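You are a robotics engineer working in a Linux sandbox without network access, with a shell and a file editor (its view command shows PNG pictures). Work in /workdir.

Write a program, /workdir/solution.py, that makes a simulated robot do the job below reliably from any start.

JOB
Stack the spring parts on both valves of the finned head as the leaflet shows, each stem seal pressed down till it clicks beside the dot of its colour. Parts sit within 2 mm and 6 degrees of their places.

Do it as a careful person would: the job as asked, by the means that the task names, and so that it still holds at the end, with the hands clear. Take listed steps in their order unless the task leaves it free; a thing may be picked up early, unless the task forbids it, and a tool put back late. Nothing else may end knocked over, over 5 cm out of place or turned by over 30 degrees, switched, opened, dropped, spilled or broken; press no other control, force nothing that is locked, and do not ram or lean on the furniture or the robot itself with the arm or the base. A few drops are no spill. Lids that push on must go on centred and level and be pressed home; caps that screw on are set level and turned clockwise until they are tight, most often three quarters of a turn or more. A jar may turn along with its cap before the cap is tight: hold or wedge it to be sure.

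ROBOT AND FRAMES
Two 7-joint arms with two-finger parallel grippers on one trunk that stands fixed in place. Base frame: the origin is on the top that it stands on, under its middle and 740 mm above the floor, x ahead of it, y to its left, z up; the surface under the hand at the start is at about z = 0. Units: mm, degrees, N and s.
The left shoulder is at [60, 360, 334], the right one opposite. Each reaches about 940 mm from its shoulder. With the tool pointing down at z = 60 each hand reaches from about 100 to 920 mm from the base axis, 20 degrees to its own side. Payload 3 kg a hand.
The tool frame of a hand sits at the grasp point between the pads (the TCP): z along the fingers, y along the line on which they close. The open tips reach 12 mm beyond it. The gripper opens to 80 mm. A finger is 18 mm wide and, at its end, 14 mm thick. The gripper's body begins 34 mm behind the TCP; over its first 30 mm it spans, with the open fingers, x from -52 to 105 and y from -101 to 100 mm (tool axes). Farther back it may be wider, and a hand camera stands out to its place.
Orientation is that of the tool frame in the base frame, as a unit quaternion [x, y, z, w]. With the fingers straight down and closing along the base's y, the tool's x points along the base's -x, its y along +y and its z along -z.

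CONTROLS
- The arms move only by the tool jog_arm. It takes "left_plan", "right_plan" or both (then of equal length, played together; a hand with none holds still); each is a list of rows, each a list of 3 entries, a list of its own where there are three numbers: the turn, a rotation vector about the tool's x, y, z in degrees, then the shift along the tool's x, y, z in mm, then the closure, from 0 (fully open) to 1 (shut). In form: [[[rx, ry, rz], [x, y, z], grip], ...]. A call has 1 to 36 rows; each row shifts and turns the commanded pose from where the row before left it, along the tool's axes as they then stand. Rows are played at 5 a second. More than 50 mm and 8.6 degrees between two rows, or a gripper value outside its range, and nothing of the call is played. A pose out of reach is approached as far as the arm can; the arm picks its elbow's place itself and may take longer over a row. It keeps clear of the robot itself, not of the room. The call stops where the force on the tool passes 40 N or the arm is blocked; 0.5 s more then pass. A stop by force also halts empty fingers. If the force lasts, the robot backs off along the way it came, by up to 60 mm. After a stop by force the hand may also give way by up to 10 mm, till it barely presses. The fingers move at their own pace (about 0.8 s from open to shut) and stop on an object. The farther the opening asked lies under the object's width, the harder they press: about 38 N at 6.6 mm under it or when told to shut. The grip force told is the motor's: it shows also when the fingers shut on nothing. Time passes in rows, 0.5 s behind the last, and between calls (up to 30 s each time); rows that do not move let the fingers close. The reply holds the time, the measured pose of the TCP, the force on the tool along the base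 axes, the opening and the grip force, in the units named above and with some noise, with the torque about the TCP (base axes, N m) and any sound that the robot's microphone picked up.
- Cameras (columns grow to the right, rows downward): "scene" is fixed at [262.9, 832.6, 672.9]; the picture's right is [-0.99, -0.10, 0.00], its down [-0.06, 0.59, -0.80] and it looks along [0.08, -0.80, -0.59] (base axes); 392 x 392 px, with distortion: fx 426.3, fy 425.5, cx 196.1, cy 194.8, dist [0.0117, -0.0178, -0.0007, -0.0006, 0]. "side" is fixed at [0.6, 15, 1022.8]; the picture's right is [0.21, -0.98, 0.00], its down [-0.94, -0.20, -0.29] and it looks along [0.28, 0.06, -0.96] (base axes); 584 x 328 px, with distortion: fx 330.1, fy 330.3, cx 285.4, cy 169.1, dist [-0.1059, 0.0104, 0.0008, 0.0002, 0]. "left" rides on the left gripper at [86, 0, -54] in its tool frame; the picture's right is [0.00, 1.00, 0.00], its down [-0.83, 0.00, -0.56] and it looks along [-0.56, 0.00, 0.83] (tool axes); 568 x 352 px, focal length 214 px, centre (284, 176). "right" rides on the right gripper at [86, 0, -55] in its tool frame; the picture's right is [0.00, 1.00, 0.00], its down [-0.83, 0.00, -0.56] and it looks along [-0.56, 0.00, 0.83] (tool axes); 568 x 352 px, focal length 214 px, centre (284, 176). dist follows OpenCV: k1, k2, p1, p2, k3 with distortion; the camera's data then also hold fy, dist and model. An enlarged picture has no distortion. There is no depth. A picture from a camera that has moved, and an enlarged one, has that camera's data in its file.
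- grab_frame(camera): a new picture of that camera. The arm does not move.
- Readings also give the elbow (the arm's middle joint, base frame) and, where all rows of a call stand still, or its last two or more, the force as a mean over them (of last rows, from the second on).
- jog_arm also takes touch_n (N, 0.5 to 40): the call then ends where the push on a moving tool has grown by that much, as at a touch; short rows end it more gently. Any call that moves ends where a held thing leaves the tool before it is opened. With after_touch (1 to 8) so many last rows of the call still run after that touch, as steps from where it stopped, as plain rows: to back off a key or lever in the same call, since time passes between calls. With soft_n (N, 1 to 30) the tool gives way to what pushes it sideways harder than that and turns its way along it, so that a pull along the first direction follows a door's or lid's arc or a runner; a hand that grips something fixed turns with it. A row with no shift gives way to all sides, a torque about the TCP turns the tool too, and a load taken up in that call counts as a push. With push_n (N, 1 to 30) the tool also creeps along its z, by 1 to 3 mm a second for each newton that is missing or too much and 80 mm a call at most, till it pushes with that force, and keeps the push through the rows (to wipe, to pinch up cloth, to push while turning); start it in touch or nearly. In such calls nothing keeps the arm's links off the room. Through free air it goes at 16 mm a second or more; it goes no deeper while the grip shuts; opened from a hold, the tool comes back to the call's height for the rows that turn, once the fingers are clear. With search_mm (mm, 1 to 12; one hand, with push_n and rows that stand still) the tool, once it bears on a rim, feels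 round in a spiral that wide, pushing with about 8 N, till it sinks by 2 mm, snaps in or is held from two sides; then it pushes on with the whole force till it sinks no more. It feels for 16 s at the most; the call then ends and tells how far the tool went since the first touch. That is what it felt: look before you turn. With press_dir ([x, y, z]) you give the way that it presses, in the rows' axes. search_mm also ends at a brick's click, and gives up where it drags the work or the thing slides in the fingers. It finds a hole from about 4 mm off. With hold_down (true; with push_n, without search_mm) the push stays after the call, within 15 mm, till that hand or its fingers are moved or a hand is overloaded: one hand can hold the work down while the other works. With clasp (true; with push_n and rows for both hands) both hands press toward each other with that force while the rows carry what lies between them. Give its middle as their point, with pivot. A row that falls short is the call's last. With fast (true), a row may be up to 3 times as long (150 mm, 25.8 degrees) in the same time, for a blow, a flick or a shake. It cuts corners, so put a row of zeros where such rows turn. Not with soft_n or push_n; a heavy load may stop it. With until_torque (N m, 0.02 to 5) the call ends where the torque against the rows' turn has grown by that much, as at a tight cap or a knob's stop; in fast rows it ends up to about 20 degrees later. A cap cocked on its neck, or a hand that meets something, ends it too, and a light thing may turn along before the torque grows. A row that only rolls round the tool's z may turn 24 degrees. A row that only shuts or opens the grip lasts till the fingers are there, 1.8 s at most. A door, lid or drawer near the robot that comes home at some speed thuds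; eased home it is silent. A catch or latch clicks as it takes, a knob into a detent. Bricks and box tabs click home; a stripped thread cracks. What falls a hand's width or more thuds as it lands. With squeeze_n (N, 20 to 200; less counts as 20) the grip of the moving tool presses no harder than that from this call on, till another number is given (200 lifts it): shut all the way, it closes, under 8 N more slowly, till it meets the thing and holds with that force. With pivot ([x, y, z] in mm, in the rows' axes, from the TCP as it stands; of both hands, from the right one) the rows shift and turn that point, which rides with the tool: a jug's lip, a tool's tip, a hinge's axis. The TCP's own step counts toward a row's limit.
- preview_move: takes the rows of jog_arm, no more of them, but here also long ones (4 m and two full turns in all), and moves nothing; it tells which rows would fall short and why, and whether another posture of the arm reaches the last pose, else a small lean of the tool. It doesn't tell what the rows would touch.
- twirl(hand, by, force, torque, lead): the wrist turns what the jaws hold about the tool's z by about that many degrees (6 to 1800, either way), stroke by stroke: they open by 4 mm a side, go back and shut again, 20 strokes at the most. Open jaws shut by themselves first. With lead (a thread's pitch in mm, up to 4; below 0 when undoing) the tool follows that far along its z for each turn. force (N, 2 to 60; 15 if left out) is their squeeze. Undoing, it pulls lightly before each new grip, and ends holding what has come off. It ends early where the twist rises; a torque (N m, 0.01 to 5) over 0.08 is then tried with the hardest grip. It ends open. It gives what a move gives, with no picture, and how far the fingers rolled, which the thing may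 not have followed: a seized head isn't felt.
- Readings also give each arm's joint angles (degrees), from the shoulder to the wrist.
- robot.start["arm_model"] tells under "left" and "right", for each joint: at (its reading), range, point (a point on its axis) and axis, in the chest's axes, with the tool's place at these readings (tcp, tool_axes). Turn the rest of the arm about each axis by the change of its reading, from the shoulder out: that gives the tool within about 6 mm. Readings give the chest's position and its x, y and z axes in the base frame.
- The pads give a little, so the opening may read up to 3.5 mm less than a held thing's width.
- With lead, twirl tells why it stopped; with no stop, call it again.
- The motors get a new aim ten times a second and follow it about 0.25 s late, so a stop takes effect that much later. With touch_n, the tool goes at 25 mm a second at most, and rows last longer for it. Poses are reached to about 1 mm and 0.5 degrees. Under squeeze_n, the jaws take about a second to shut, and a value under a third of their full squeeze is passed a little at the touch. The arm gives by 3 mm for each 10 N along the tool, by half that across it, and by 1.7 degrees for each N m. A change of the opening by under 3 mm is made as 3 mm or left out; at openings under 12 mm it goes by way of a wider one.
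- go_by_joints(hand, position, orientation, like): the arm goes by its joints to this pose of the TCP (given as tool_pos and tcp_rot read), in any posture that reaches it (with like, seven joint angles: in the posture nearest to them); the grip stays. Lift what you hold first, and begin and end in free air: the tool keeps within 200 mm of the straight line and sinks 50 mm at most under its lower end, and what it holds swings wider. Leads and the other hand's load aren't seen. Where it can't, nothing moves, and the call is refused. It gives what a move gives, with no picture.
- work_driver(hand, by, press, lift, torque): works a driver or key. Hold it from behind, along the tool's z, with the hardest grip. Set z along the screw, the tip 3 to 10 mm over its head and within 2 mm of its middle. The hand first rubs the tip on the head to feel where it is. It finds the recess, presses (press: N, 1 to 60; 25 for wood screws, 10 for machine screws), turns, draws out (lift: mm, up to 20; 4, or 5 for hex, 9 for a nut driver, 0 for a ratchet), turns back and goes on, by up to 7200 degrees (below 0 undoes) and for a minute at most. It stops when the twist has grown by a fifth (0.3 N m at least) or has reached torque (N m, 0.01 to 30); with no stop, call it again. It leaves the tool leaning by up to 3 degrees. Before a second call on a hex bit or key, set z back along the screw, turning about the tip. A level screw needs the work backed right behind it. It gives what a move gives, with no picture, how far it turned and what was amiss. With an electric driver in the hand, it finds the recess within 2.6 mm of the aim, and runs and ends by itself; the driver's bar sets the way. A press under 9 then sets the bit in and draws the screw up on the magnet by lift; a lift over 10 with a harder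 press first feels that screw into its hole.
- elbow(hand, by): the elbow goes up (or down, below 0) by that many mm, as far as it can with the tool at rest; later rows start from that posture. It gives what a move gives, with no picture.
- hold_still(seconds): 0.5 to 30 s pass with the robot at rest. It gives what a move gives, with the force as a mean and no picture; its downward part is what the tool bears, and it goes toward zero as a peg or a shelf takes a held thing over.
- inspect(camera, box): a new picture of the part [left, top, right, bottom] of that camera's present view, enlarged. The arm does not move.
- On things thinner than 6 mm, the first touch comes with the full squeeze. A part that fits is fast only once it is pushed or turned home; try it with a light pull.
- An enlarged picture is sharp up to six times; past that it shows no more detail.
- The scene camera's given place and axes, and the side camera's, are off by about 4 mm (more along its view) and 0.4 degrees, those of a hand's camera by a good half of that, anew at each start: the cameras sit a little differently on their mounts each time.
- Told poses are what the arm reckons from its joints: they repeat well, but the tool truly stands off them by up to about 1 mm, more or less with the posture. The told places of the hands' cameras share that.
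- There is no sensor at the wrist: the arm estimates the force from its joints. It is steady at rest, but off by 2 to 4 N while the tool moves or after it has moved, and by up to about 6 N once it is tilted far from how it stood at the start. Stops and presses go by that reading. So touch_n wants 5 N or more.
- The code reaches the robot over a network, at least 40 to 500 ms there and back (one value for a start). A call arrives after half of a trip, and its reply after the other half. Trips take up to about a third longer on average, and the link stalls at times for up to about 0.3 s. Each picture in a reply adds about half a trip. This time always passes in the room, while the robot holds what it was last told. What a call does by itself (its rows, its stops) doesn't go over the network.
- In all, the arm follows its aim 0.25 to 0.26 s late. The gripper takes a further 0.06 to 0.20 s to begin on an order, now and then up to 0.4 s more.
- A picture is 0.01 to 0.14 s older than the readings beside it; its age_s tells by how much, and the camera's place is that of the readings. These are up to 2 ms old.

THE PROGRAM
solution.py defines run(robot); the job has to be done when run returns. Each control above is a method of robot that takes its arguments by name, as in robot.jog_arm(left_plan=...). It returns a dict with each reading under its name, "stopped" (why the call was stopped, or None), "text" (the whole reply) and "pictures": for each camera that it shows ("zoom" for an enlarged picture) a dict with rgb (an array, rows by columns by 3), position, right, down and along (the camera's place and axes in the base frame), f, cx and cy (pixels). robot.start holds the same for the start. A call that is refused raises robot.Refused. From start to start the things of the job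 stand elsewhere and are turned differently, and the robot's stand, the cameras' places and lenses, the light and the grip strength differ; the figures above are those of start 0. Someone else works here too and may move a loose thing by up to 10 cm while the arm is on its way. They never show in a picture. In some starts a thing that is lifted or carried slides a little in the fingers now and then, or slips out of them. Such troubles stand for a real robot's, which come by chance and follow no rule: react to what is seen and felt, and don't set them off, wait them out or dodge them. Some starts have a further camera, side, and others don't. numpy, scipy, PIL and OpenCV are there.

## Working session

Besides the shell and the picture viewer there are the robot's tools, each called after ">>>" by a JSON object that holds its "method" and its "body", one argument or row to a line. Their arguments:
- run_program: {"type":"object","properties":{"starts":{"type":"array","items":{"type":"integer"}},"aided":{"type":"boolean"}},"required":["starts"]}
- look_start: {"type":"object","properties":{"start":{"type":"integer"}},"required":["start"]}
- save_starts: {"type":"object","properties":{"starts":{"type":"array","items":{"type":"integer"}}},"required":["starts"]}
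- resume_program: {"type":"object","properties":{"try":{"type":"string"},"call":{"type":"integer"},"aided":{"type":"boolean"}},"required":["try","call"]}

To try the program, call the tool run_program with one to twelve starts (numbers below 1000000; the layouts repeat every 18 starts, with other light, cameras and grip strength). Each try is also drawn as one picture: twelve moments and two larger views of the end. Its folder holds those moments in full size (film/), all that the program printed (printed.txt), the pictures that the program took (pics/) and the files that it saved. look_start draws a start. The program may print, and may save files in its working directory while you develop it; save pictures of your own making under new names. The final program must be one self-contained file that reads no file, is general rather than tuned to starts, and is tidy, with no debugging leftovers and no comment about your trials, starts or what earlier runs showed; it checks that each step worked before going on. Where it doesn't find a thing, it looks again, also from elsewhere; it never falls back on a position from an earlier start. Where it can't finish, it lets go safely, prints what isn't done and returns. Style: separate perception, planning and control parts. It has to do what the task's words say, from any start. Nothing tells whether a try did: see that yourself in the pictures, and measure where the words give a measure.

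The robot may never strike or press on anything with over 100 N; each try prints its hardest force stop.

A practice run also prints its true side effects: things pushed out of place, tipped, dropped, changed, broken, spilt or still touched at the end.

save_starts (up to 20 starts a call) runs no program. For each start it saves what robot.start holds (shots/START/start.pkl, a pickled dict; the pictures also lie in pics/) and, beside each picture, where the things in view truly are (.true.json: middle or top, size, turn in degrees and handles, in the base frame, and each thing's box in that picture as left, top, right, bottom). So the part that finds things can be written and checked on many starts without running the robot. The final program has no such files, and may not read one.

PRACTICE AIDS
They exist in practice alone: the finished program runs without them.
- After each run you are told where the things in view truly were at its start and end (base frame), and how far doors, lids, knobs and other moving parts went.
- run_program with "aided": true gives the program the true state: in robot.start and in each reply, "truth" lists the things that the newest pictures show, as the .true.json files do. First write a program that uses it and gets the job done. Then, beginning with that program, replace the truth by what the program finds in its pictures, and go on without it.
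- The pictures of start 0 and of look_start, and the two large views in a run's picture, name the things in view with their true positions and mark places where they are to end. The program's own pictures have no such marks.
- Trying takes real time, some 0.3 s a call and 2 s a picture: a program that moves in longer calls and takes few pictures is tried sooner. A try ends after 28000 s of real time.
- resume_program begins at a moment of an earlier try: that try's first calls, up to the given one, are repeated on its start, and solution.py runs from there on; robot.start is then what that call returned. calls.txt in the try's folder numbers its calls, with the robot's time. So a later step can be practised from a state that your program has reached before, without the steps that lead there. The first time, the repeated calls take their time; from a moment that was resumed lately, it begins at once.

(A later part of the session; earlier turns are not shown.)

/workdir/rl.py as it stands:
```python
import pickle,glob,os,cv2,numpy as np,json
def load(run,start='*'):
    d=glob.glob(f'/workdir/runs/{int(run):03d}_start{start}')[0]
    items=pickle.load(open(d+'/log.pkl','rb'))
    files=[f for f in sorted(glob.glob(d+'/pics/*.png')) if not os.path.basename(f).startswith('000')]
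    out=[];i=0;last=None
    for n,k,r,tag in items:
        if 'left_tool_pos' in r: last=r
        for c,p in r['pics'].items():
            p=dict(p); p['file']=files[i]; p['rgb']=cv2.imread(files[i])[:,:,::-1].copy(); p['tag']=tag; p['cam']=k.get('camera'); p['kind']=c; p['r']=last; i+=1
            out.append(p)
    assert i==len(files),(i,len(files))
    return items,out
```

```bash
cd /workdir && cat src/d_plan.py
```

```text
# ======================================================================================
# Planning
# ======================================================================================

DOWN = np.diag([-1.0, 1.0, -1.0])               # fingers down, camera toward the robot
YAWS = np.arange(-30, 211, 15)                  # of the right hand; the left one's are mirrored
PALM = 34.0                                     # how far behind the TCP the hand's body begins
ASIDE = (0, 6, -6, 12, -12, 8, -8, 17, -17)     # how far off the pads' middle a part may be held
SHOULDER = vec(60, 360, 0)                      # the left arm's foot
MOST_PITCH = 28                                 # of a hand that sets a part down


def slab(half_length, half_width, corner, levels):
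    """Points in a slab with round corners."""
    points = grid(spread(-half_length, half_length, 10), spread(-half_width, half_width, 10), levels)
    inner = vec(half_length, half_width, np.inf) - corner
    beyond = points - np.clip(points, -inner, inner)
    return points - unit(beyond) * np.maximum(np.linalg.norm(beyond, axis=1, keepdims=True) - corner, 0)


MAST_POINTS = np.concatenate([grid(spread(0, 82, 12), spread(-24, 24, 12), spread(0, 102, 15))]
                             + [circle(42 if z < 70 else 24, z * Z, 16)[0] for z in spread(0, 600, 15)])
FENCE_POINTS = grid([680], spread(-600, 600, 20), spread(0, 500, 20))       # the table's far edge
HEAD_POINTS = np.concatenate([slab(75, 60, 22, [-50, -39, -27, -15]), slab(81, 16, 0, [-42, -30, -18]),
                              slab(*DECK_HALF, 14, [-8, 0])]
                             + [circle(3.5, valve + z * Z, 6)[0] for valve in VALVES.values()
                                for z in spread(0, STEM_TOP, 8)])
LEAFLET_POINTS = np.array([t * LEAFLET_TOP + y * Y for t in spread(0, 1, 0.04)
                           for y in spread(-LEAFLET_WIDTH / 2 - 8, LEAFLET_WIDTH / 2 + 8, 12)])


@dataclass(eq=False)
class Part:
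    kind: Kind
    pose: Pose

    @property
    def points(self):
        return self.pose @ self.kind.shape.hull

    def carried(self, frame):
        return Part(self.kind, frame @ self.pose)


class Scene:
    """What is known of the things on the table. Stacked parts are kept in the head's frame."""

    def __init__(self):
        self.leaflet = self.head = None
        self.trays = {}                         # the pose of each
        self.loose, self.stacked = [], []
        self.handled = {}                       # for each kind that was reached for, where such a part was last
        self.tried = []                         # the tool's poses in the grasps of this step

    def of_kind(self, kind):
        """The loose parts of this kind, the nearest to the head first."""
        return sorted((part for part in self.loose if part.kind is kind),
                      key=lambda part: norm(part.pose.p - self.head.p))

    def parts(self, but=None):
        return [part for part in self.loose if part is not but] + [part.carried(self.head) for part in self.stacked]

    def screens(self, but=None):
        return [(part.kind.shape, part.pose) for part in self.parts(but)] + [(HEAD, self.head)] * bool(self.head)

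    def obstacles(self, but=None):
        """Points on all things but the trays."""
        fixed = [(Pose(), MAST_POINTS), (Pose(), FENCE_POINTS), (self.head, HEAD_POINTS), (self.leaflet, LEAFLET_POINTS)]
        return np.concatenate([pose @ points for pose, points in fixed if pose]
                              + [part.points for part in self.parts(but)])

    def tray_points(self):
        return np.concatenate([np.zeros((0, 3))] + [pose @ tray.points() for tray, pose in self.trays.items()])

    def ground(self, points):
        """The height of the table, the tray's floor or the head's deck under each point."""
        height = np.zeros(len(points))
        floors = [(pose, tray.HALF, tray.FLOOR) for tray, pose in self.trays.items()]
        for pose, half, level in floors + [(self.head, DECK_HALF, DECK_Z)]:
            height[np.all(np.abs((pose.inv() @ points)[:, :2]) < half, 1)] = level
        return height

    def room_at(self, point):
        """How far the point is from the head and the leaflet, which have lines like a part's, and from the table."""
        q = self.leaflet.inv() @ point
        before = norm(np.cross(q * (1, 0, 1), unit(LEAFLET_TOP))) if abs(q[1]) < LEAFLET_WIDTH / 2 else np.inf
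        return min(before, HEAD_BODY.distance(self.head.inv() @ point), point[2] + 3)

    def on_valve(self, colour, height):
        return self.head @ (VALVES[colour] + height * Z)

    def twin(self, part):
        """The known part that is in this part's place, or None."""
        known = self.loose + [other.carried(self.head) for other in self.stacked if other.kind is part.kind]
        return next((other for other in known if norm(other.pose.p - part.pose.p) < 0.6 * other.kind.shape.radius), None)

    def is_home(self, part, colour):
        off = part.pose.p - self.on_valve(colour, part.kind.place)
        return norm(off[:2]) < 1.8 and abs(off[2]) < part.kind.slack and part.pose.lean < 5.5


def tool_pose(point, yaw, pitch=0.0):
    """With a positive pitch, the camera's side of the hand is the higher one."""
    return Pose(point, turn(Z * yaw) @ DOWN @ turn(Y * pitch))


def at_height(pose, z):
    return pose.shifted(Z * (z - pose.p[2]))


def tilt_of(tool):
    """The rotation vector that takes the fingers from straight down to where they point."""
    return rotvec(swing(-Z, tool.axis))


def yaw_of(tool, side):
    """The tool's yaw, in the range that this side's wrist turns through."""
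    closing = turn(-tilt_of(tool)) @ tool.R[:, 1]
    return wrapped(bearing(closing) - 90 - 90 * side) + 90 * side


def hand_shape(opening, held=None):
    boxes = HAND_BODY + finger_boxes(opening)
    if held:
        boxes.append(tuple(zip(held.points.min(0), held.points.max(0))))
    return Boxes(boxes)


def hang(shape, tool):
    """How far the shape reaches down under the TCP."""
    return -float((shape.corners @ tool.R[2]).min())


def clearance(shape, tools, obstacles, enough=25.0):
    """The least gap between the obstacles and the shape at any of these poses."""
    low, high = shape.corners.min(0) - enough, shape.corners.max(0) + enough
    least = enough
    for tool in tools:
        points = tool.inv() @ obstacles
        least = shape.distance(points[np.all((points > low) & (points < high), 1)]).min(initial=least)
    return least


def path(start, stops, side, step, turn_step=8.0):
    """Poses in small steps through the stops, turning the way that the wrist allows."""
    poses = []
    for a, b in zip([start] + stops, stops):
        yaws = vec(yaw_of(a, side), yaw_of(b, side))
        tilts = np.array([tilt_of(a), tilt_of(b)])
        angle = abs(yaws[1] - yaws[0]) + norm(tilts[1] - tilts[0])
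        count = int(np.ceil(max(norm(b.p - a.p) / step, angle / turn_step) - 1e-6))
        for t in np.arange(1, count + 1) / max(count, 1):
            mix = vec(1 - t, t)
            poses.append(tool_pose(mix @ (a.p, b.p), mix @ yaws).turned(mix @ tilts))
    return poses


def ways(start, goal, side, shape, obstacles):
    """Clear ways from start to goal, the simplest first: up, across over all loose things, and down.

    Beside the other arm's shoulder there is no room to rise or to turn, so some ways rise and sink
    on a slant, and some turn the hand over the middle of the table.
    """
    margin = min(8.0, clearance(shape, [start], obstacles) - 2.0, max(clearance(shape, [goal], obstacles) - 2.0, 0.0))
    over = DECK_Z + STEM_TOP + 10 + max(hang(shape, start), hang(shape, goal))
    slants = [(0, 80) if pose.p[2] < over - 15 else (0,) for pose in (start, goal)]
    for middle, leave, arrive in product((None, over + 60, 340), *slants):
        up, down = (at_height(pose.shifted(X * slant), max(pose.p[2], over))
                    for pose, slant in ((start, leave), (goal, arrive)))
        turning = [Pose((280, 0, middle), pose.R) for pose in (start, goal) if middle]
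        stops = [up, *turning, down, goal]
        if clearance(shape, path(start, stops, side, 15, 6), obstacles, 12) >= margin:
            yield stops


def place_costs(scene, side):
    """For each yaw, how far the camera is from the side of the head that has the dots."""
    best = bearing(scene.head.R[:, 1])
    return {side * yaw: abs(wrapped(side * yaw - best)) for yaw in YAWS}


def slant(held):
    """How far the held part is turned from upright in a hand that points down."""
    return 180 - held.pose.lean


def bite(held):
    """The length of the part's wall that lies between the pads."""
    wall = held.pose @ np.outer(np.arange(*held.kind.shape.wall, 0.25), Z)
    deepest = TIP - 0.5 - 3 * held.pose.axis[0] ** 2
    return 0.25 * np.sum((np.abs(wall[:, 0]) < PAD - 0.5) & (wall[:, 2] < deepest) & (wall[:, 2] > -7))


def finger_reach(held):
    """How far up the held part, from its middle, the fingers reach."""
    axis = held.pose.axis
    return PAD * abs(axis[0]) + TIP * max(axis[2], 0) - held.pose.p @ axis


def is_askew(held):
    """Whether the pads meet the part anywhere but on its wall. Such a hold only serves to move it aside."""
    return abs(held.pose.axis[1]) > 0.1


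def half_width(held):
    return held.points[:, 1].max() if is_askew(held) else held.kind.shape.radius


def has_bite(held):
    return held.pose.p[2] < 9 if is_askew(held) else bite(held) >= held.kind.bite


def is_stackable(held):
    return slant(held) < 17 and not is_askew(held)


def is_passable(held):
    """Whether the other hand can take the part from this one the right way up."""
    lying = abs(slant(held) - 90) < 13 and held.pose.axis[0] < 0 and not held.kind.shape.is_flat
    return (lying or slant(held) > 160) and finger_reach(held) < held.kind.share + 0.6 and not is_askew(held)


def resting_slant(held):
    """How the held part can be left on the table: upright (0), else lying (90) or upside down (180)."""
    shape = held.kind.shape
    if slant(held) < MOST_PITCH + 0.75 * bearing((shape.height / 2, shape.radius)):
        return 0
    return 90 if slant(held) < 135 and not shape.is_flat else 180


def detour(held):
    """The cost of what has to be done before a part that is held like this can be stacked."""
    if is_askew(held):
        return 2800
    if is_stackable(held):
        return 20 * slant(held)
    if is_passable(held):
        return 1100 + 20 * min(abs(slant(held) - 90), 180 - slant(held))
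    return 2200 if resting_slant(held) else 700 + 10 * slant(held)


@dataclass
class Grasp:
    tool: Pose
    opening: float
    held: Part                                  # in the tool's frame

    @property
    def lead_in(self):
        """The stops from where the camera has a last look at the part."""
        near = self.tool.shifted(-15 * self.tool.axis)
        return [near.shifted(Z * 30), near, self.tool]


def grip_attitudes(pose, side):
    """Orientations of the tool; where a small roll will do, with the pads on opposite sides of the part's wall."""
    for yaw in side * YAWS:
        level = tool_pose(pose.p, yaw).R
        askew = level[:, 1] @ pose.axis
        if abs(askew) < 0.14 + 0.2 * pose.axis[2] ** 2:
            level = swing(level[:, 1], unit(level[:, 1] - askew * pose.axis)) @ level
        for pitch in (0, 8, -8, 16, -16, 24, -24, 32, 44):
            yield level @ turn(Y * pitch)


def holds(kind, attitude):
    """The ways to hold a part that is turned like this in the hand, each with a cost."""
    if kind.shape.reversible and attitude[2, 2] + 0.25 * np.sign(attitude[0, 2]) > 0:
        attitude = attitude * (1, -1, -1)
    centred = Part(kind, Pose(R=attitude))
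    if is_askew(centred):
        for x, z in product(ASIDE[:5], (0, 7)):
            yield detour(centred) + 40 * abs(x) + 20 * z, centred.carried(Pose((x, 0, z)))
        return
    for back in (0, 2, -2, 4, -4, 7):
        held = centred.carried(Pose(Z * (kind.hold * abs(attitude[2, 2]) + back)))
        to_share = held.pose.axis * (finger_reach(held) - kind.share)
        for cost, shift in [(1, to_share)] * (slant(held) > 75) + [(40 * abs(x), X * x) for x in ASIDE]:
            shifted = held.carried(Pose(shift))
            if has_bite(shifted):
                yield detour(shifted) + 60 * abs(back) + cost, shifted


def grasp_of(scene, part, R, held, travel):
    """The grasp with the tool turned like R and the part held like that, or as deep as the ground allows."""
    opening = 2 * (half_width(held) + travel)
    corners = Pose(part.pose.p - R @ held.pose.p, R) @ hand_shape(opening).corners
    held = held.carried(Pose(Z * max((scene.ground(corners) + 0.4 - corners[:, 2]).max() / -R[2, 2], 0)))
    return Grasp(Pose(part.pose.p - R @ held.pose.p, R), opening, held)


def crowding(grasp, groups):
    """A cost for how near the hand comes to each group of obstacles; infinite if it would touch one."""
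    far, near, last = grasp.lead_in
    least_half = 0 if is_askew(grasp.held) else grasp.held.kind.shape.radius + 1.5
    shutting, hand = Boxes(finger_boxes(grasp.opening, grasp.opening / 2 - least_half)), hand_shape(grasp.opening)
    gaps = np.full(len(groups), 12.0)
    for shape, tool, grace in [(shutting, last, 1)] + [(hand, tool, 0) for tool in (last, near, near.shifted(Z * 15), far)]:
        gaps = np.minimum(gaps, [clearance(shape, [tool], points, 12) + grace for points in groups])
        if gaps.min() < 0.3:
            return np.inf
    return np.sum(300 / (gaps + 0.5))


def grasps(scene, part, side):
    """Grasps of the part where it lies, the best first. Those that have failed cost more."""
    groups = [points[np.linalg.norm((points - part.pose.p)[:, :2], axis=1) < 130 + points[:, 2]]
              for points in (scene.obstacles(but=part), scene.tray_points())]
    costs = place_costs(scene, side)
    options = []
    for number, R in enumerate(grip_attitudes(part.pose, side)):
        tool = Pose(part.pose.p, R)
        failures = sum(norm(old.p - tool.p) < 25 and abs(old.R[:, 1] @ R[:, 1]) > 0.95 for old in scene.tried)
        effort = abs(yaw_of(tool, side) - min(costs, key=costs.get)) + 5 * norm(tilt_of(tool)) + 400 * failures
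        options += [(effort + cost + tight, number, R, held, travel) for cost, held in holds(part.kind, R.T @ part.pose.R)
                    for travel, tight in ((6, 0), (3, 120), (2, 300))]
    best = {}
    for cost, number, R, held, travel in sorted(options, key=lambda option: option[0]):
        least = best[number][0] if number in best else np.inf
        if cost + 50 < least:
            grasp = grasp_of(scene, part, R, held, travel)
            cost += crowding(grasp, groups) + 300 / (bite(grasp.held) + 0.5) if has_bite(grasp.held) else np.inf
            if cost < least:
                best[number] = cost, grasp
    return [grasp for _, grasp in sorted(best.values(), key=lambda option: option[0])]


def holding_like(held, point, attitude, axis):
    """The tool pose near that attitude that has the held part's middle at the point, and along the axis."""
    R = swing(attitude @ held.pose.axis, axis) @ attitude
    return Pose(point - R @ held.pose.p, R)


def holding_at(held, point, yaw):
    return holding_like(held, point, tool_pose(point, yaw).R, Z)


def hover_height(kind):
    return STEM_TOP + 12 + kind.shape.height / 2


def release_height(held):
    """How deep over the deck the hand can take the part: the palm has to stay over the stem."""
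    return max(held.kind.release, STEM_TOP + 2 - PALM - held.pose.p[2])


def place_yaws(scene, held, colour, side):
    """Yaws at which the hand can take the held part down the valve, the best first."""
    shape = hand_shape(2 * held.kind.shape.radius + 6)
    obstacles = scene.obstacles()
    beside = np.linalg.norm((obstacles - scene.on_valve(colour, 0))[:, :2], axis=1) > 17
    heights = spread(release_height(held), hover_height(held.kind), 15)
    options = []
    for yaw, cost in place_costs(scene, side).items():
        tools = [holding_at(held, scene.on_valve(colour, height), yaw) for height in heights]
        raised = obstacles[beside & (obstacles[:, 2] > DECK_Z + 1)]
        gap = clearance(shape, tools, raised, 8)
        if gap > 1.5:
            options.append((cost + 12 * (8 - gap), yaw))
    return [yaw for _, yaw in sorted(options)]


def resting_places(scene, held, side):
    """Tool poses that have the held part on a free patch of the table, the best first."""
    obstacles = np.concatenate([scene.obstacles(), scene.tray_points()])
    spots = grid(spread(200, 440, 20), spread(-400, 400, 20), [0])
    spots = spots[(np.linalg.norm(np.abs(spots) - SHOULDER, axis=1) > 260) & (spots[:, 1] * side > -150)]
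    needed = np.where(obstacles[:, 2] < 22, 45, 115)
    room = np.array([(np.linalg.norm((obstacles - spot)[:, :2], axis=1) - needed).min() for spot in spots])
    costs = np.linalg.norm(spots - (320, 100 * side, 0), axis=1) - 12 * np.minimum(room, 15)
    pitch = np.sign(held.pose.axis[0]) * np.clip(slant(held) - resting_slant(held), -MOST_PITCH, MOST_PITCH)
    shape = hand_shape(2 * half_width(held) + 8)
    points = np.concatenate([shape.corners, held.points])
    for spot, yaw in product(spots[np.argsort(costs)[:40:4]], (0, 180 * side)):
        tool = tool_pose(spot, yaw, pitch)
        tool = tool.shifted(-Z * (tool @ points)[:, 2].min())
        if clearance(shape, [tool, tool.shifted(Z * 25)], obstacles) > 6:
            yield tool


def meetings(held, side):
    """Poses of this hand and of the other one at which the other can take the held part upright."""
    lying = slant(held) < 135
    lean, yaws = (45, {1: 90, -1: 90}) if lying else (90, {1: -25, -1: 65})
    for point in (vec(340, 0, 260), vec(320, 0, 300), vec(380, 0, 380)):
        give, take = (tool_pose(point, s * yaws[s]).turned(X * s * lean) for s in (side, -side))
        yield holding_like(held, point, give.R, -take.axis), take.shifted(-take.axis * held.kind.take)


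def parking_pose(side):
    return tool_pose((480, -400 * side, 500), 0)


def survey_poses():
    """Where the hand looks over the table from: first all of it, then its parts from nearer."""
    return [tool_pose((290, 0, 360), 0, 14)] + [tool_pose((x, y, 320), 0, 14) for x, y in
                                                ((300, 170), (300, -170), (380, 0), (250, 0))]


def close_up_poses(scene, spot, side, camera):
    """Poses over the spot, each with the direction that the camera then has from it; first those with a clear line."""
    obstacles = scene.obstacles() - spot
    options = []
    for aside, yaw in product((0, 75, -75), (180, 135, 90, 45, 0, -30, 210)):
        pose = tool_pose((spot[0], spot[1], max(135, spot[2] + 90)), side * yaw) @ Pose(Y * aside)
        line = unit(pose @ camera - spot)
        ahead = obstacles[obstacles @ line > 25]
        options.append((np.any(np.linalg.norm(np.cross(ahead, line), axis=1) < 9), pose, line))
    return [option[1:] for option in sorted(options, key=lambda option: option[0])]


def calibration_poses(scene, side):
    """Groups of poses over the head. One of each group shows it from another side or height."""
    def group(height, yaws):
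        return [tool_pose(scene.head.p + (x, 0, height), side * yaw) for yaw in yaws for x in (0, 35, -35)]
    first, middle, last = (0, 20, 40, 60), (100, 80, 120), (175, 155, 195, 135)
    return [group(260, first), group(260, last), group(105, last), group(105, middle), group(105, first)]
```

```bash
cd /workdir && cat src/e_arm.py src/z_dev.py
```

```text
# ======================================================================================
# Control
# ======================================================================================

class Mishap(Exception):
    """Something didn't go as planned; a new look may mend it."""


class Arm:
    """One arm with its gripper and its camera."""

    GIVE = 0.3                                  # mm for each N along the tool

    def __init__(self, robot, name):
        self.robot, self.name = robot, name
        self.side = 1 if name == "right" else -1
        self.heard = ""                         # the sounds since this was last cleared
        self.read(robot.start)
        self.aim = self.pose                    # the pose that it was last told
        self.opening = FULL_OPENING             # the opening that it was last told
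        self.posture = list(robot.start[f"{name}_joint angles"])
        first = View(robot.start["pictures"][name])
        self.mount = self.pose.inv() @ first.told
        self.cast = colour_cast(first, self.pose, self.width)
        self.correction = None                  # of the camera's told pose, once it is calibrated
        self.held = None                        # the part in the fingers, in the tool's frame

    def read(self, reply):
        self.pose = Pose(reply[f"{self.name}_tool_pos"], Rotation.from_quat(reply[f"{self.name}_tcp_rot"]).as_matrix())
        self.width, self.squeeze = reply[f"{self.name}_grip_width"], reply[f"{self.name}_gripper_force"]
        self.heard += str(reply.get("heard") or "")

    @property
    def shape(self):
        return hand_shape(self.width, self.held)

    def plan(self, poses):
        steps = [a.inv() @ b for a, b in zip([self.aim] + poses, poses)]
        closure = 1 - self.opening / FULL_OPENING
        return {f"{self.name}_plan": [[rotvec(step.R).tolist(), step.p.tolist(), closure] for step in steps]}

    def play(self, poses, **options):
        """Play the poses, up to a stop. Gives the last reply."""
        poses = poses or [self.aim]
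        for first in range(0, len(poses), 36):
            chunk = poses[first:first + 36]
            reply = self.robot.jog_arm(**self.plan(chunk), **options)
            self.read(reply)
            self.aim = self.pose if reply["stopped"] else chunk[-1]
            if reply["stopped"]:
                break
        self.check_hold()
        return reply

    def check_hold(self):
        if self.held and not self.grips(self.held):
            name = self.held.kind.name
            self.let_go()
            raise Mishap(f"the {name} slipped out of the fingers")

    def grips(self, held):
        """Whether the fingers' opening and force are those of holding a part like this."""
        fits = self.width > 3 if is_askew(held) else -4.5 < self.width - 2 * held.kind.shape.radius < 1.5
        return fits and self.squeeze > 1.5

    def move(self, *stops, **options):
        """Go through the stops. Tells whether it got there."""
        reply = self.play(path(self.aim, list(stops), self.side, 25 if self.held else 45), **options)
        off = norm(self.pose.p - stops[-1].p)
        if off > 3 and not reply["stopped"]:
            self.settle()
        return off < 8 and not reply["stopped"]

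    def go(self, *stops, **options):
        if not self.move(*stops, **options):
            raise Mishap(f"the {self.name} hand was stopped on its way")

    def way_to(self, goal, obstacles, then=(), opening=None):
        """A clear way to the goal that the arm can follow, and go on from through further stops."""
        shape = hand_shape(opening, self.held) if opening else self.shape
        for way in ways(self.aim, goal, self.side, shape, obstacles):
            poses = path(self.aim, way + list(then), self.side, 70, 25) or [self.aim]
            verdict = self.robot.preview_move(**self.plan(poses[::-1][::len(poses) // 37 + 1][::-1]))["text"]
            if "every row is in reach" in verdict:
                return way
            if "no clear posture" in verdict:
                break
        return None

    def follow(self, way):
        """Follow a way; where it goes down among the things, by feel."""
        high = [stop.p[2] > DECK_Z + STEM_TOP + 10 for stop in way]
        last = max(np.flatnonzero(high), default=-1)
        if last >= 0:
            self.go(*way[:last + 1])
        if way[last + 1:]:
            self.go(*way[last + 1:], touch_n=9)

    def travel(self, goal, obstacles, then=(), opening=None):
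        """Go to the goal and come to rest there, if there is a way. Tells whether there was."""
        way = self.way_to(goal, obstacles, then, opening)
        if way:
            self.opening = opening or self.opening
            self.follow(way)
            self.settle()
        return bool(way)

    def unwind(self, goal):
        """Go by the joints to a pose high in free air, into a posture that is far from their ends."""
        self.read(self.robot.go_by_joints(hand=self.name, position=goal.p.tolist(), like=self.posture,
                                          orientation=Rotation.from_matrix(goal.R).as_quat().tolist()))
        self.aim = self.pose
        self.check_hold()
        if norm(self.pose.p - goal.p) > 20:
            raise Mishap(f"the {self.name} arm is stuck")

    def park(self):
        """Take the hand out of the other one's way, unless it is there."""
        goal = parking_pose(self.side)
        if norm(self.pose.p - goal.p) > 20:
            self.move(goal)
            self.unwind(goal)

    def settle(self):
        """Let the arm come to rest. Further moves count from where it truly is."""
        self.read(self.robot.hold_still(seconds=0.6))
        self.aim = self.pose

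    def push(self, force, seconds, **options):
        """Push straight down with that force."""
        reply = self.play([self.aim] * int(5 * seconds), push_n=force, press_dir=(-self.aim.R[2]).tolist(), **options)
        self.aim = self.pose.shifted(-Z * self.GIVE * max(reply[f"{self.name}_contact_force"][2], 0))
        return reply

    def set_jaws(self, opening):
        self.opening = min(opening, FULL_OPENING)
        self.play([self.aim] * 2)

    def tighten(self, kind):
        """Shut the fingers all the way, unless that would squash the part: it is soft, and has no peg in it."""
        if self.opening and not (kind.soft and self.width < 2 * kind.shape.radius - 1.1):
            self.set_jaws(0)
            self.settle()

    def grip(self, part, square=True):
        """Shut the fingers on the part. They centre it, and square it if it is nearly so."""
        kind, pose, before = part.kind, self.pose.inv() @ part.pose, self.opening
        axis = unit(pose.axis * (1, 0, 1)) if square else pose.axis
        held = Part(kind, Pose(pose.p * (1, 0, 1), swing(pose.axis, axis) @ pose.R))
        self.set_jaws(((2 * kind.shape.radius if square else kind.shape.height) - 2.5) * kind.soft)
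        self.settle()
        self.tighten(kind)
        if not self.grips(held):
            self.set_jaws(before)
            raise Mishap(f"the fingers missed the {kind.name}")
        self.held = held

    def feel_way(self, *stops):
        """Go gently through the stops, and creep over the last bit; a touch just short of the end will do."""
        goal = stops[-1]
        if self.move(*stops[:-1], goal.shifted(-3 * goal.axis), touch_n=8):
            self.settle()
            self.play(path(self.aim, [goal], self.side, 0.6), touch_n=8)
        short = (goal.p - self.pose.p) @ goal.axis
        if norm(self.pose.p - goal.p) > 2.5:
            raise Mishap(f"the {self.name} hand met something")
        if short > 0.6:                         # fingers that rest on something can't shut
            self.move(self.aim.shifted(-(0.4 + (self.aim.p - self.pose.p) @ goal.axis) * goal.axis))

    def let_go(self):
        held, self.held = self.held, None
        self.set_jaws(max(self.width, 2 * half_width(held)) + 8)

    def view(self, picture, screens):
        hand = [(Boxes(finger_boxes(self.width)), self.pose)]
        return View(picture, self.correction or Pose(), self.cast, hand + screens)

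    def look(self):
        return self.view(self.robot.grab_frame(camera=self.name)["pictures"][self.name], [])

    def zoom(self, point, radius, screens):
        """An enlarged view of what lies within the radius of the point, or None if it is out of sight."""
        whole = self.robot.start["pictures"][self.name]
        size = vec(*np.shape(whole["rgb"])[1::-1])
        q = (self.pose @ self.mount).inv() @ point
        middle = vec(whole["cx"], whole["cy"]) + whole["f"] * q[:2] / max(q[2], 1.0)
        if np.any(middle < 0) or np.any(middle > size):
            return None
        half = size / 2 * np.clip(2 * radius * whole["f"] * norm(q) / q[2] ** 2 / size[1], 1 / 6, 1)
        middle = np.clip(middle, half, size - half)
        reply = self.robot.inspect(camera=self.name, box=[*(middle - half), *(middle + half)])
        return self.view(reply["pictures"]["zoom"], screens)


# ---------------- development wrapper (not part of the final program) ----------------
import pickle as _pk, traceback as _tb, time as _tm
np.set_printoptions(suppress=True,precision=2,linewidth=200)
_T=[]
def _p(*a): _T.append(' '.join(str(x) for x in a))
class _Log:
    def __init__(s,robot):
        s.robot=robot; s.start=robot.start; s.Refused=robot.Refused; s.items=[]; s.tag=''; s.npic=0; s.prev=0; s.bad=0
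    def __getattr__(s,n):
        f=getattr(s.robot,n)
        def g(**k):
            r=f(**k)
            d={a:b for a,b in r.items() if a!='pictures'}
            d['pics']={c:{a:b for a,b in p.items() if a!='rgb'} for c,p in r['pictures'].items()}
            s.items.append((n,k,d,s.tag))
            if n=='preview_move': s.prev+=1; s.bad+='every row is in reach' not in r['text']
            elif s.prev: 
                if s.bad: _p('    previews',s.prev,'failed',s.bad)
                s.prev=s.bad=0
            if n=='jog_arm':
                h='left' if 'left_plan' in k else 'right'
                o={a:b for a,b in k.items() if not a.endswith('plan') and a!='press_dir'}
                if r['stopped'] or 'push_n' in o or r.get('heard') or o.get('touch_n')==14:
                    _p('    #%d'%len(s.items),h,o,r[h+'_tool_pos'],'F',r[h+'_contact_force'],'w',r[h+'_grip_width'],r[h+'_gripper_force'],r.get('heard') or '',(r['stopped'] or '').split('): ')[-1][:60])
            return r
        return g
_LOG=[None]
def _n(): return '#%d'%len(_LOG[0].items)
def _wrap(cls,name,before=None,after=None):
    f=getattr(cls,name)
    def g(*a,**k):
        if before: before(*a,**k)
        r=f(*a,**k)
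        if after: after(r,*a,**k)
        return r
    setattr(cls,name,g)
_recognised=recognised
_FITS=[]
def recognised(kind,f,views,least):
    r=_recognised(kind,f,views,least); view=views[-1]
    _FITS.append((len(_LOG[0].items),kind.name,f.pose.p,f.pose.R,view.camera.p,view.camera.R))
    _p('  ',_n(),'fit' if len(views)==1 else 'PIN',kind.name,'OK' if r else 'no','s %.2f t %.2f'%(f.score,max(tint_of(kind,f.pose,v) for v in views)),f.pose.p,'lean %.1f'%f.pose.lean,'px %.1f'%view.scale(f.pose.p))
    return r
_locate=locate; _last=[None]
def locate(*a,**k):
    f=_last[0]=_locate(*a,**k)
    if isinstance(a[0],Tray): _p('  ',_n(),'tray s %.2f'%f.score,f.pose.p,'%.1f'%bearing(f.pose.R[:,0]),'d',f.pose.p-a[1][0].p)
    return f
_fit_head=fit_head
def fit_head(view,guess,*a,**k):
    r=_fit_head(view,guess,*a,**k); f=_last[0]
    _FITS.append((len(_LOG[0].items),'head',f.pose.p,f.pose.R,view.camera.p,view.camera.R))
    _p('  ',_n(),'head','OK' if r else 'no','s %.2f'%f.score,f.pose.p,'%.2f'%bearing(f.pose.R[:,0]),'px %.1f'%view.scale(f.pose.p))
    return r
_calibrate=calibrate
def calibrate(s):
    c,m=_calibrate(s); _p('   calibration',c.p,rotvec(c.R),'%.2f'%m); return c,m
def _init(s,*a): Exception.__init__(s,*a); _p('!! MISHAP',_n(),*a)
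Mishap.__init__=_init
_wrap(Job,'do_step',lambda s,k,c:_p('STEP',k.name,c,_n(),'t',[i[2]['time'] for i in _LOG[0].items if 'time' in i[2]][-1:]))
_wrap(Lookout,'survey',lambda s,a,w:_p(' survey',a.name,_n()))
_wrap(Lookout,'examine',lambda s,a,k,sp:_p(' examine',k.name,sp,_n()))
def _h(h): return 'inhand %s slant %.0f bite %.1f'%(h.pose.p,slant(h),bite(h))+' ASKEW'*bool(is_askew(h))
_wrap(Job,'approach',None,lambda r,s,k:_p(' grasp',_n(),s.arm.name,r[1].tool.p,'yaw %.0f'%yaw_of(r[1].tool,s.arm.side),'tilt %.0f'%(180-r[1].tool.lean),'open %.0f'%(r[1].opening-2*k.shape.radius),_h(r[1].held)))
_wrap(Job,'hand_over',lambda s:_p(' HANDOVER',_n(),_h(s.arm.held)),lambda r,s:_p(' handed',_n(),_h(s.arm.held)))
_wrap(Job,'set_down',lambda s:_p(' SETDOWN',_n(),_h(s.arm.held)),lambda r,s:_p(' set',_n(),s.arm.pose.p,'tilt %.0f'%(180-s.arm.pose.lean)))
_wrap(Arm,'grip',None,lambda r,s,*k:_p('    shut',_n(),s.width,s.squeeze))
_wrap(Job,'carry',None,lambda r,s,*k:_p(' carry yaw',r,'w',s.arm.width,'inhand',s.arm.held.pose.p))
_wrap(Lookout,'track_held',None,lambda r,s,a:_p('   ',_n(),'held s %.2f'%_last[0].score,(a.pose.inv()@_last[0].pose).p,'tilt',rotvec(swing(-Z,(a.pose.inv()@_last[0].pose).axis))[:2],'kept',a.held.pose.p))
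_INJECT=__INJECT__; _WHICH='__WHICH__'; _N=len(STEPS[__STEPS__]); STEPS=STEPS[STEPS.index(STEPS[__STEPS__][0]):]
_rng=[None]
_follow=Arm.follow; _carry=Job.carry; _incarry=[False]
def _carry2(s,c):
    _incarry[0]=True
    try: return _carry(s,c)
    finally: _incarry[0]=False
Job.carry=_carry2
def _follow2(arm,way):
    rng=_rng[0]
    if _incarry[0] and arm.held and any(w in arm.held.kind.name for w in _WHICH.split(',')) and rng.random()<_INJECT*0.3**_drops.get(_step[0],0):
        _drops[_step[0]]=_drops.get(_step[0],0)+1
        poses=path(arm.aim,way,arm.side,25)[:36]
        k=int(rng.integers(1,5)) if rng.random()<.6 else int(rng.integers(1,max(len(poses),2)))
        k=min(k,len(poses)-1)
        pl=arm.plan(poses[:k+4]); rows=list(pl.values())[0]; arm.opening=2*arm.held.kind.shape.radius+12
        for r in rows[k:]: r[2]=1-arm.opening/80
        arm.read(arm.robot.jog_arm(**pl)); arm.aim=arm.pose; _p(' INJECTED DROP',_n(),k,len(poses),poses[k].p)
        arm.play([arm.aim])
    _follow(arm,way)
Arm.follow=_follow2
_drops={}; _step=[None]
_wrap(Job,'do_step',lambda s,k,c:_step.__setitem__(0,(k.name,c)))
_do_step=Job.do_step; _cnt=[0]
def _do_step2(s,k,c):
    _cnt[0]+=1
    if _cnt[0]>_N: raise Mishap('test slice done')
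    _do_step(s,k,c)
Job.do_step=_do_step2
_run=run
def run(robot):
    _LOG[0]=L=_Log(robot); t0=_tm.time(); _rng[0]=np.random.default_rng(int(robot.start['pictures']['right']['rgb'].sum())%100000)
    try: _run(L)
    except Exception: _p(_tb.format_exc()); print('CRASH',_tb.format_exc()[-600:])
    finally:
        _p('END real %.0f s cpu %.0f s'%(_tm.time()-t0,_tm.process_time()),_n())
        open('trace.txt','w').write('\n'.join(_T)+'\n'); _pk.dump(L.items,open('log.pkl','wb')); _pk.dump(_FITS,open('fits.pkl','wb'))
```

```bash
cd /workdir && grep -n -A60 'STEP outer' runs/035_start11/trace.txt | cut -c1-220 | head -90; cat pic.py; cat calls.py; cat dev.py
```

```text
109:STEP outer spring red #292 t [444.2]
110- grasp #296 left [ 250.94 -264.27   37.  ] yaw -210 tilt 0 open 12 inhand [ 0.  0. 12.] slant 0 bite 19.0
111-   #297 fit outer spring OK s 0.71 t 0.41 [ 248.9  -264.45   24.9 ] lean 0.4 px 5.3
112-    shut #302 28.9 44.1
113- carry yaw -210 w 28.9 inhand [-0.33  0.   11.7 ]
114-   #307 head OK s 0.89 [326.23 -24.68  58.03] 31.09 px 2.8
115-    #308 held s 0.70 [ 0.18 -0.13 11.32] tilt [0.09 0.06] kept [ 0.18 -0.13 11.32]
116-    #312 left {'touch_n': 14} [350.6, -9.7, 92.2] F [-1.0, 1.7, 1.9] w 28.9 44.1  
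117-   #316 head OK s 0.89 [326.11 -24.73  57.99] 31.07 px 2.8
118-   #317 fit outer spring OK s 0.62 t 0.42 [350.98  -9.64  80.46] lean 0.4 px 4.8
119:STEP outer spring green #317 t [484.8]
120- grasp #321 left [ 303.73 -282.55   37.  ] yaw -210 tilt 0 open 12 inhand [ 0.  0. 12.] slant 0 bite 19.0
121-   #322 fit outer spring OK s 0.70 t 0.40 [ 301.37 -283.09   24.9 ] lean 0.4 px 5.3
122-    shut #327 28.9 44.2
123-    #330 left {} [300.7, -254.7, 149.6] F [-1.8, -0.8, 0.3] w 0.0 28.7  the held thing left the tool; the commanded pose is now the 
124-!! MISHAP #331 the outer spring slipped out of the fingers
125- survey left #335
126-   #340 head OK s 0.94 [326.2  -23.47  58.01] 31.02 px 2.7
127-   #341 tray s 0.60 [291.75 213.09   0.  ] 88.4 d [-0.11  0.33  0.  ]
128-   #342 tray s 0.80 [ 287.6  -238.27    0.  ] -109.4 d [-0.11  1.06  0.  ]
129- examine outer spring [ 303.73 -282.55   25.  ] #342
130-   #350 PIN outer spring OK s 0.63 t 0.43 [ 283.13 -313.79   22.11] lean 79.5 px 3.3
131- grasp #354 left [ 289.94 -302.87   20.26] yaw -122 tilt 8 open 12 inhand [-13.    -0.    -0.04] slant 88 bite 15.5
132-   #355 fit outer spring OK s 0.69 t 0.40 [ 282.48 -314.43   22.28] lean 80.1 px 5.2
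133-    shut #360 28.1 43.6
134- HANDOVER #361 inhand [-13.13  -0.    -1.  ] slant 87 bite 15.5
135-   #368 fit outer spring no s 0.20 t 0.23 [342.67  -2.1  255.69] lean 45.1 px 5.7
136- handed #372 inhand [-13.13  -0.    -1.  ] slant 87 bite 15.5
137- SETDOWN #372 inhand [-13.13  -0.    -1.  ] slant 87 bite 15.5
138-    #375 left {'touch_n': 9} [421.3, -280.7, 46.0] F [-2.1, 2.7, 1.4] w 28.3 43.8  the force on the tool changed by as much as was asked; the c
139-!! MISHAP #375 the left hand was stopped on its way
140- survey left #379
141-   #384 head OK s 0.94 [326.43 -23.42  58.02] 30.98 px 2.7
142-   #385 tray s 0.58 [292.13 212.96   0.  ] 88.4 d [ 0.38 -0.13  0.  ]
143-   #386 tray s 0.83 [ 287.87 -238.29    0.  ] -109.4 d [ 0.27 -0.02  0.  ]
144- HANDOVER #386 inhand [-13.13  -0.    -1.  ] slant 87 bite 15.5
145-   #393 fit outer spring no s 0.19 t 0.29 [342.36  -1.45 253.66] lean 44.6 px 5.8
146- handed #397 inhand [-13.13  -0.    -1.  ] slant 87 bite 15.5
147- SETDOWN #397 inhand [-13.13  -0.    -1.  ] slant 87 bite 15.5
148-    #400 left {'touch_n': 9} [419.4, -279.7, 46.1] F [0.4, -0.6, 2.6] w 28.3 44.1  the force on the tool changed by as much as was asked; the c
149-!! MISHAP #400 the left hand was stopped on its way
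150- survey left #404
151-   #409 head OK s 0.90 [326.23 -23.33  58.01] 31.00 px 2.7
152-   #410 tray s 0.58 [291.77 213.22   0.  ] 88.4 d [-0.36  0.27  0.  ]
153-   #411 tray s 0.85 [ 287.62 -238.22    0.  ] -109.4 d [-0.25  0.07  0.  ]
154- HANDOVER #411 inhand [-13.13  -0.    -1.  ] slant 87 bite 15.5
155-   #418 fit outer spring no s 0.19 t 0.27 [343.14  -1.19 254.26] lean 44.7 px 5.7
156- handed #422 inhand [-13.13  -0.    -1.  ] slant 87 bite 15.5
157- SETDOWN #422 inhand [-13.13  -0.    -1.  ] slant 87 bite 15.5
158-    #425 left {'touch_n': 9} [422.4, -280.4, 46.2] F [-0.1, 2.3, 4.6] w 28.3 44.1  the force on the tool changed by as much as was asked; the c
159-!! MISHAP #425 the left hand was stopped on its way
160- survey left #429
161-   #434 head OK s 0.93 [326.49 -23.5   58.01] 31.01 px 2.7
162-   #435 tray s 0.57 [292.14 212.95   0.  ] 88.4 d [ 0.36 -0.27  0.  ]
163-   #436 tray s 0.82 [ 288.03 -238.4     0.  ] -109.4 d [ 0.41 -0.18  0.  ]
164- HANDOVER #436 inhand [-13.13  -0.    -1.  ] slant 87 bite 15.5
165-   #443 fit outer spring no s 0.19 t 0.27 [341.83  -0.32 254.27] lean 44.9 px 5.7
166- handed #447 inhand [-13.13  -0.    -1.  ] slant 87 bite 15.5
167- SETDOWN #447 inhand [-13.13  -0.    -1.  ] slant 87 bite 15.5
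168-    #450 left {'touch_n': 9} [422.0, -280.2, 46.6] F [0.4, -0.8, 1.4] w 28.1 43.9  the force on the tool changed by as much as was asked; the c
169-!! MISHAP #450 the left hand was stopped on its way
170- survey left #454
171-   #459 head OK s 0.94 [326.41 -23.43  58.02] 31.04 px 2.7
172-   #460 tray s 0.57 [291.97 213.17   0.  ] 88.5 d [-0.16  0.22  0.  ]
173-   #461 tray s 0.83 [ 287.87 -238.41    0.  ] -109.4 d [-0.16 -0.01  0.  ]
174- HANDOVER #461 inhand [-13.13  -0.    -1.  ] slant 87 bite 15.5
175-   #468 fit outer spring no s 0.18 t 0.27 [342.73  -0.44 254.  ] lean 44.4 px 5.7
176- handed #472 inhand [-13.13  -0.    -1.  ] slant 87 bite 15.5
177- SETDOWN #472 inhand [-13.13  -0.    -1.  ] slant 87 bite 15.5
178-    #475 left {'touch_n': 9} [419.7, -279.6, 47.0] F [0.1, 0.3, 0.1] w 28.1 44.4  the force on the tool changed by as much as was asked; the c
179-!! MISHAP #475 the left hand was stopped on its way
# pic.py run start out cols k call1 call2 ... : montage of the pictures taken by those calls
import sys,glob,os,pickle,mont
def files(run,start):
    d=glob.glob(f'/workdir/runs/{int(run):03d}_start{start}')[0]
    it=pickle.load(open(d+'/log.pkl','rb'))
    fs=[f for f in sorted(glob.glob(d+'/pics/*.png'),key=lambda f:int(os.path.basename(f).split('_')[0])) if not os.path.basename(f).startswith('000')]
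    m={};i=0
    for n,(name,k,r,_) in enumerate(it,1):
        for c in r['pics']: m[n]=fs[i]; i+=1
    return m
if __name__=='__main__':
    m=files(sys.argv[1],sys.argv[2])
    mont.mont([m[int(c)] for c in sys.argv[6:]],sys.argv[3],int(sys.argv[4]),float(sys.argv[5]))
import sys,pickle,glob,numpy as np
d=glob.glob(f'/workdir/runs/{int(sys.argv[1]):03d}_start{sys.argv[2]}')[0]
it=pickle.load(open(d+'/log.pkl','rb'))
for i in range(int(sys.argv[3]),min(len(it),int(sys.argv[4]))+1):
    n,k,r,_=it[i-1]
    h='left' if 'left_plan' in k else 'right' if 'right_plan' in k else (sys.argv[5] if len(sys.argv)>5 else 'right')
    o={a:(b if not a.endswith('plan') else '%d rows sum %s g%.2f'%(len(b),np.round(np.sum([x[1] for x in b],0),1),b[-1][2])) for a,b in k.items() if a not in('box','press_dir')}
    if n=='preview_move': print(i,n,o,r['text'][:260].replace('\n',' '))
    else: print(i,n,o,r.get('time'),r.get(h+'_tool_pos'),'F',r.get(h+'_contact_force'),'w',r.get(h+'_grip_width'),r.get(h+'_gripper_force'),r.get('stopped'),r.get('heard') or '')
import glob,os
_src=''.join(open(f).read() for f in sorted(glob.glob('/workdir/src/[a-y]_*.py')))
exec(compile(_src,'/workdir/_all.py','exec'))
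open('/workdir/_all.py','w').write(_src)
import rl,mont
np.set_printoptions(suppress=True,precision=2,linewidth=200)
def corr(m): return Pose(m[:3],turn(m[3:6]))
def overlay(view,items,k=1,crop=None):
    im=cv2.resize(view.rgb[:,:,::-1].clip(0,255).astype(np.uint8),None,fx=k,fy=k,interpolation=cv2.INTER_CUBIC)
    for shape,pose in items:
        _,uv,_=visible_edges(shape,pose,view)
        for u in uv: cv2.circle(im,tuple(np.rint(((u+.5)*k-.5)*16).astype(int)),12,(255,0,255),-1,cv2.LINE_AA,4)
    if crop is not None:
        c=(view.project(items[0][1].p)*k).astype(int); r=int(crop*view.f/view.depth(items[0][1].p)*k)
        im=cv2.copyMakeBorder(im,r,r,r,r,0)[c[1]:c[1]+2*r,c[0]:c[0]+2*r]
        im=cv2.resize(im,(400,400),interpolation=cv2.INTER_AREA)
    return im
import json
def layout(s):
    th={}
    for f in glob.glob(f'/workdir/shots/{s%18}/pics/*.true.json'):
        for t in json.load(open(f))['things']: th[(t['name'],tuple(t['centre']))]=t
    return list(th.values())
import pickle, pic
class Run:
    def __init__(s,run,start):
        s.d=glob.glob(f'/workdir/runs/{int(run):03d}_start{start}')[0]; s.it=pickle.load(open(s.d+'/log.pkl','rb')); s.fs=pic.files(run,start)
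        s.fits=pickle.load(open(s.d+'/fits.pkl','rb'))
        s.cal={}; arm=None
        for l in open(s.d+'/trace.txt'):
            if l.startswith(' survey'): arm=l.split()[1]
            if 'calibration' in l:
                x=[float(t) for t in l.replace('[',' ').replace(']',' ').split()[1:7]]; s.cal[arm]=corr(np.array(x))
    def cast(s,h):
        f=glob.glob(s.d+f'/pics/000_{h}.png') or glob.glob(f"/workdir/shots/{s.d.split('start')[1]}/pics/000_{h}.png")
        r,g,b=np.log(cv2.imread(f[0])[:,:,::-1].astype(np.float32)+12).transpose(2,0,1)
        c=np.dstack([r-g,g-b]); return np.median(np.concatenate([c[296:305,x-4:x+5].reshape(-1,2) for x in (114,453)]),0)
    def tool(s,n,h):
        r=next(i[2] for i in s.it[n-1::-1] if h+'_tool_pos' in i[2])
        return Pose(r[h+'_tool_pos'],Rotation.from_quat(r[h+'_tcp_rot']).as_matrix()),r[h+'_grip_width']
    def view(s,n,screens=()):
        name,k,r,_=s.it[n-1]; p=dict(list(r['pics'].values())[0]); p['rgb']=cv2.imread(s.fs[n])[:,:,::-1]; h=k['camera']
        t,w=s.tool(n,h); v=View(p,s.cal.get(h,Pose()),s.cast(h),[(Boxes(finger_boxes(w)),t)]+list(screens)); v.tool=t; return v
```

```bash
cd /workdir && python pic.py 35 11 v/a.png 2 1.0 355 368 379 393; python pic.py 35 11 v/a.png 2 1.0 355 368 393 383 2>&1 | tail -1; python calls.py 35 11 355 384 left | cut -c1-250
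```

```text
355 inspect {'camera': 'left'} None None F None w None None None 
356 jog_arm {'left_plan': '2 rows sum [ 3.4 -1.  42. ] g0.47', 'touch_n': 8} 559.1 [289.3, -303.2, 23.9] F [0.8, 0.1, 0.3] w 42.1 0.1 None 
357 hold_still {'seconds': 0.6} 560.6 [289.2, -303.1, 23.8] F [0.7, 0.0, 0.4] w 42.1 0.0 None 
358 jog_arm {'left_plan': '6 rows sum [0.2 0.3 3.4] g0.47', 'touch_n': 8} 562.6 [289.6, -303.7, 19.5] F [-0.1, -0.3, 0.5] w 42.1 0.0 None 
359 jog_arm {'left_plan': '2 rows sum [0. 0. 0.] g1.00'} 564.3 [289.7, -303.6, 19.7] F [-1.2, 1.4, 0.3] w 28.1 43.4 None 
360 hold_still {'seconds': 0.6} 565.8 [289.7, -303.6, 19.7] F [-1.0, 1.4, 0.3] w 28.1 43.6 None 
361 jog_arm {'left_plan': '3 rows sum [ -7.9   0.4 -54.4] g1.00'} 567.2 [288.6, -303.3, 73.6] F [-0.1, 2.5, 0.0] w 28.3 44.0 None 
362 preview_move {'left_plan': '7 rows sum [ 236.9  -44.2 -280.7] g1.00'} every row is in reach
363 jog_arm {'left_plan': '18 rows sum [ 230.5  -33.  -290.2] g1.00'} 572.3 [339.7, 8.1, 251.5] F [-1.8, 0.3, -2.3] w 28.3 44.1 None 
364 hold_still {'seconds': 0.6} 573.8 [339.8, 7.9, 251.5] F [-1.3, 0.2, -2.0] w 28.3 44.1 None 
365 preview_move {'right_plan': '8 rows sum [-27.8 283.1 344.9] g0.71'} every row is in reach
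366 jog_arm {'right_plan': '17 rows sum [-39.3 274.4 303.3] g0.47'} 578.4 [339.7, -44.7, 304.0] F [-0.2, -1.9, -3.6] w 42.1 0.1 None 
367 hold_still {'seconds': 0.6} 579.8 [339.8, 8.0, 251.5] F [-0.9, 0.5, -1.9] w 28.3 43.6 None 
368 inspect {'camera': 'right'} None None F None w None None None 
369 jog_arm {'right_plan': '2 rows sum [  0.   0. -70.] g0.47'} 582.8 [339.9, -93.1, 353.8] F [-1.3, -1.5, -3.7] w 42.1 0.1 None 
370 jog_arm {'right_plan': '17 rows sum [  42.  -242.7 -250.6] g0.47'} 587.7 [481.0, -398.9, 500.5] F [-1.1, 0.1, -0.3] w 42.1 0.1 None 
371 go_by_joints {'hand': 'right', 'position': [480.0, -400.0, 500.0], 'like': [14.6, -9.0, 4.7, 125.5, 0.8, 63.4, 18.9], 'orientation': [0.0, 1.0, 0.0, 0.0]} 588.8 [339.8, 7.9, 251.5] F [-1.1, 0.3, -2.1] w 28.3 44.8 None 
372 go_by_joints {'hand': 'left', 'position': [290.0, 0.0, 360.0], 'like': [-0.3, -13.5, 4.4, 135.8, 1.2, 57.8, 3.3], 'orientation': [0.0, 0.992546151641322, 0.0, -0.12186934340514748]} 593.4 [290.0, -0.0, 360.3] F [0.4, -0.5, 2.3] w 28.3 43.5 None 
373 preview_move {'left_plan': '9 rows sum [-169.5 -280.2  321. ] g1.00'} every row is in reach
374 jog_arm {'left_plan': '16 rows sum [-161.7 -280.2  197.7] g1.00'} 597.8 [420.4, -280.4, 139.5] F [0.2, -0.2, 0.8] w 28.3 43.8 None 
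375 jog_arm {'left_plan': '5 rows sum [ -4.6   0.  100.1] g1.00', 'touch_n': 9} 602.9 [421.3, -280.7, 46.0] F [-2.1, 2.7, 1.4] w 28.3 43.8 stopped in row 5 (left hand): the force on the tool changed by as much as was asked; the commanded pose now lie
376 jog_arm {'left_plan': '3 rows sum [  2.3   0.  -55. ] g1.00'} 604.5 [419.9, -280.1, 101.0] F [0.0, 0.9, 0.8] w 28.3 43.9 None 
377 preview_move {'left_plan': '7 rows sum [ 159.4  280.7 -240.3] g1.00'} every row is in reach
378 jog_arm {'left_plan': '18 rows sum [ 161.5  280.7 -238.7] g1.00'} 609.3 [289.7, -0.1, 359.8] F [-1.3, 0.5, 0.6] w 28.3 44.1 None 
379 hold_still {'seconds': 0.6} 610.8 [289.7, 0.0, 360.1] F [-1.2, 0.4, 1.1] w 28.3 43.6 None 
380 preview_move {'left_plan': '1 rows sum [-0.3  0.   0. ] g1.00'} every row is in reach
381 jog_arm {'left_plan': '1 rows sum [-0.3  0.   0. ] g1.00'} 612.2 [290.6, 0.0, 359.9] F [-1.3, 0.3, 1.2] w 28.3 44.5 None 
382 hold_still {'seconds': 0.6} 613.7 [290.6, 0.1, 359.8] F [-1.1, 0.4, 1.3] w 28.3 43.9 None 
383 grab_frame {'camera': 'left'} None None F None w None None None 
384 inspect {'camera': 'left'} None None F None w None None None Traceback (most recent call last):
  File "/workdir/pic.py", line 13, in <module>
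    mont.mont([m[int(c)] for c in sys.argv[6:]],sys.argv[3],int(sys.argv[4]),float(sys.argv[5]))
               ~^^^^^^^^
KeyError: 379
```

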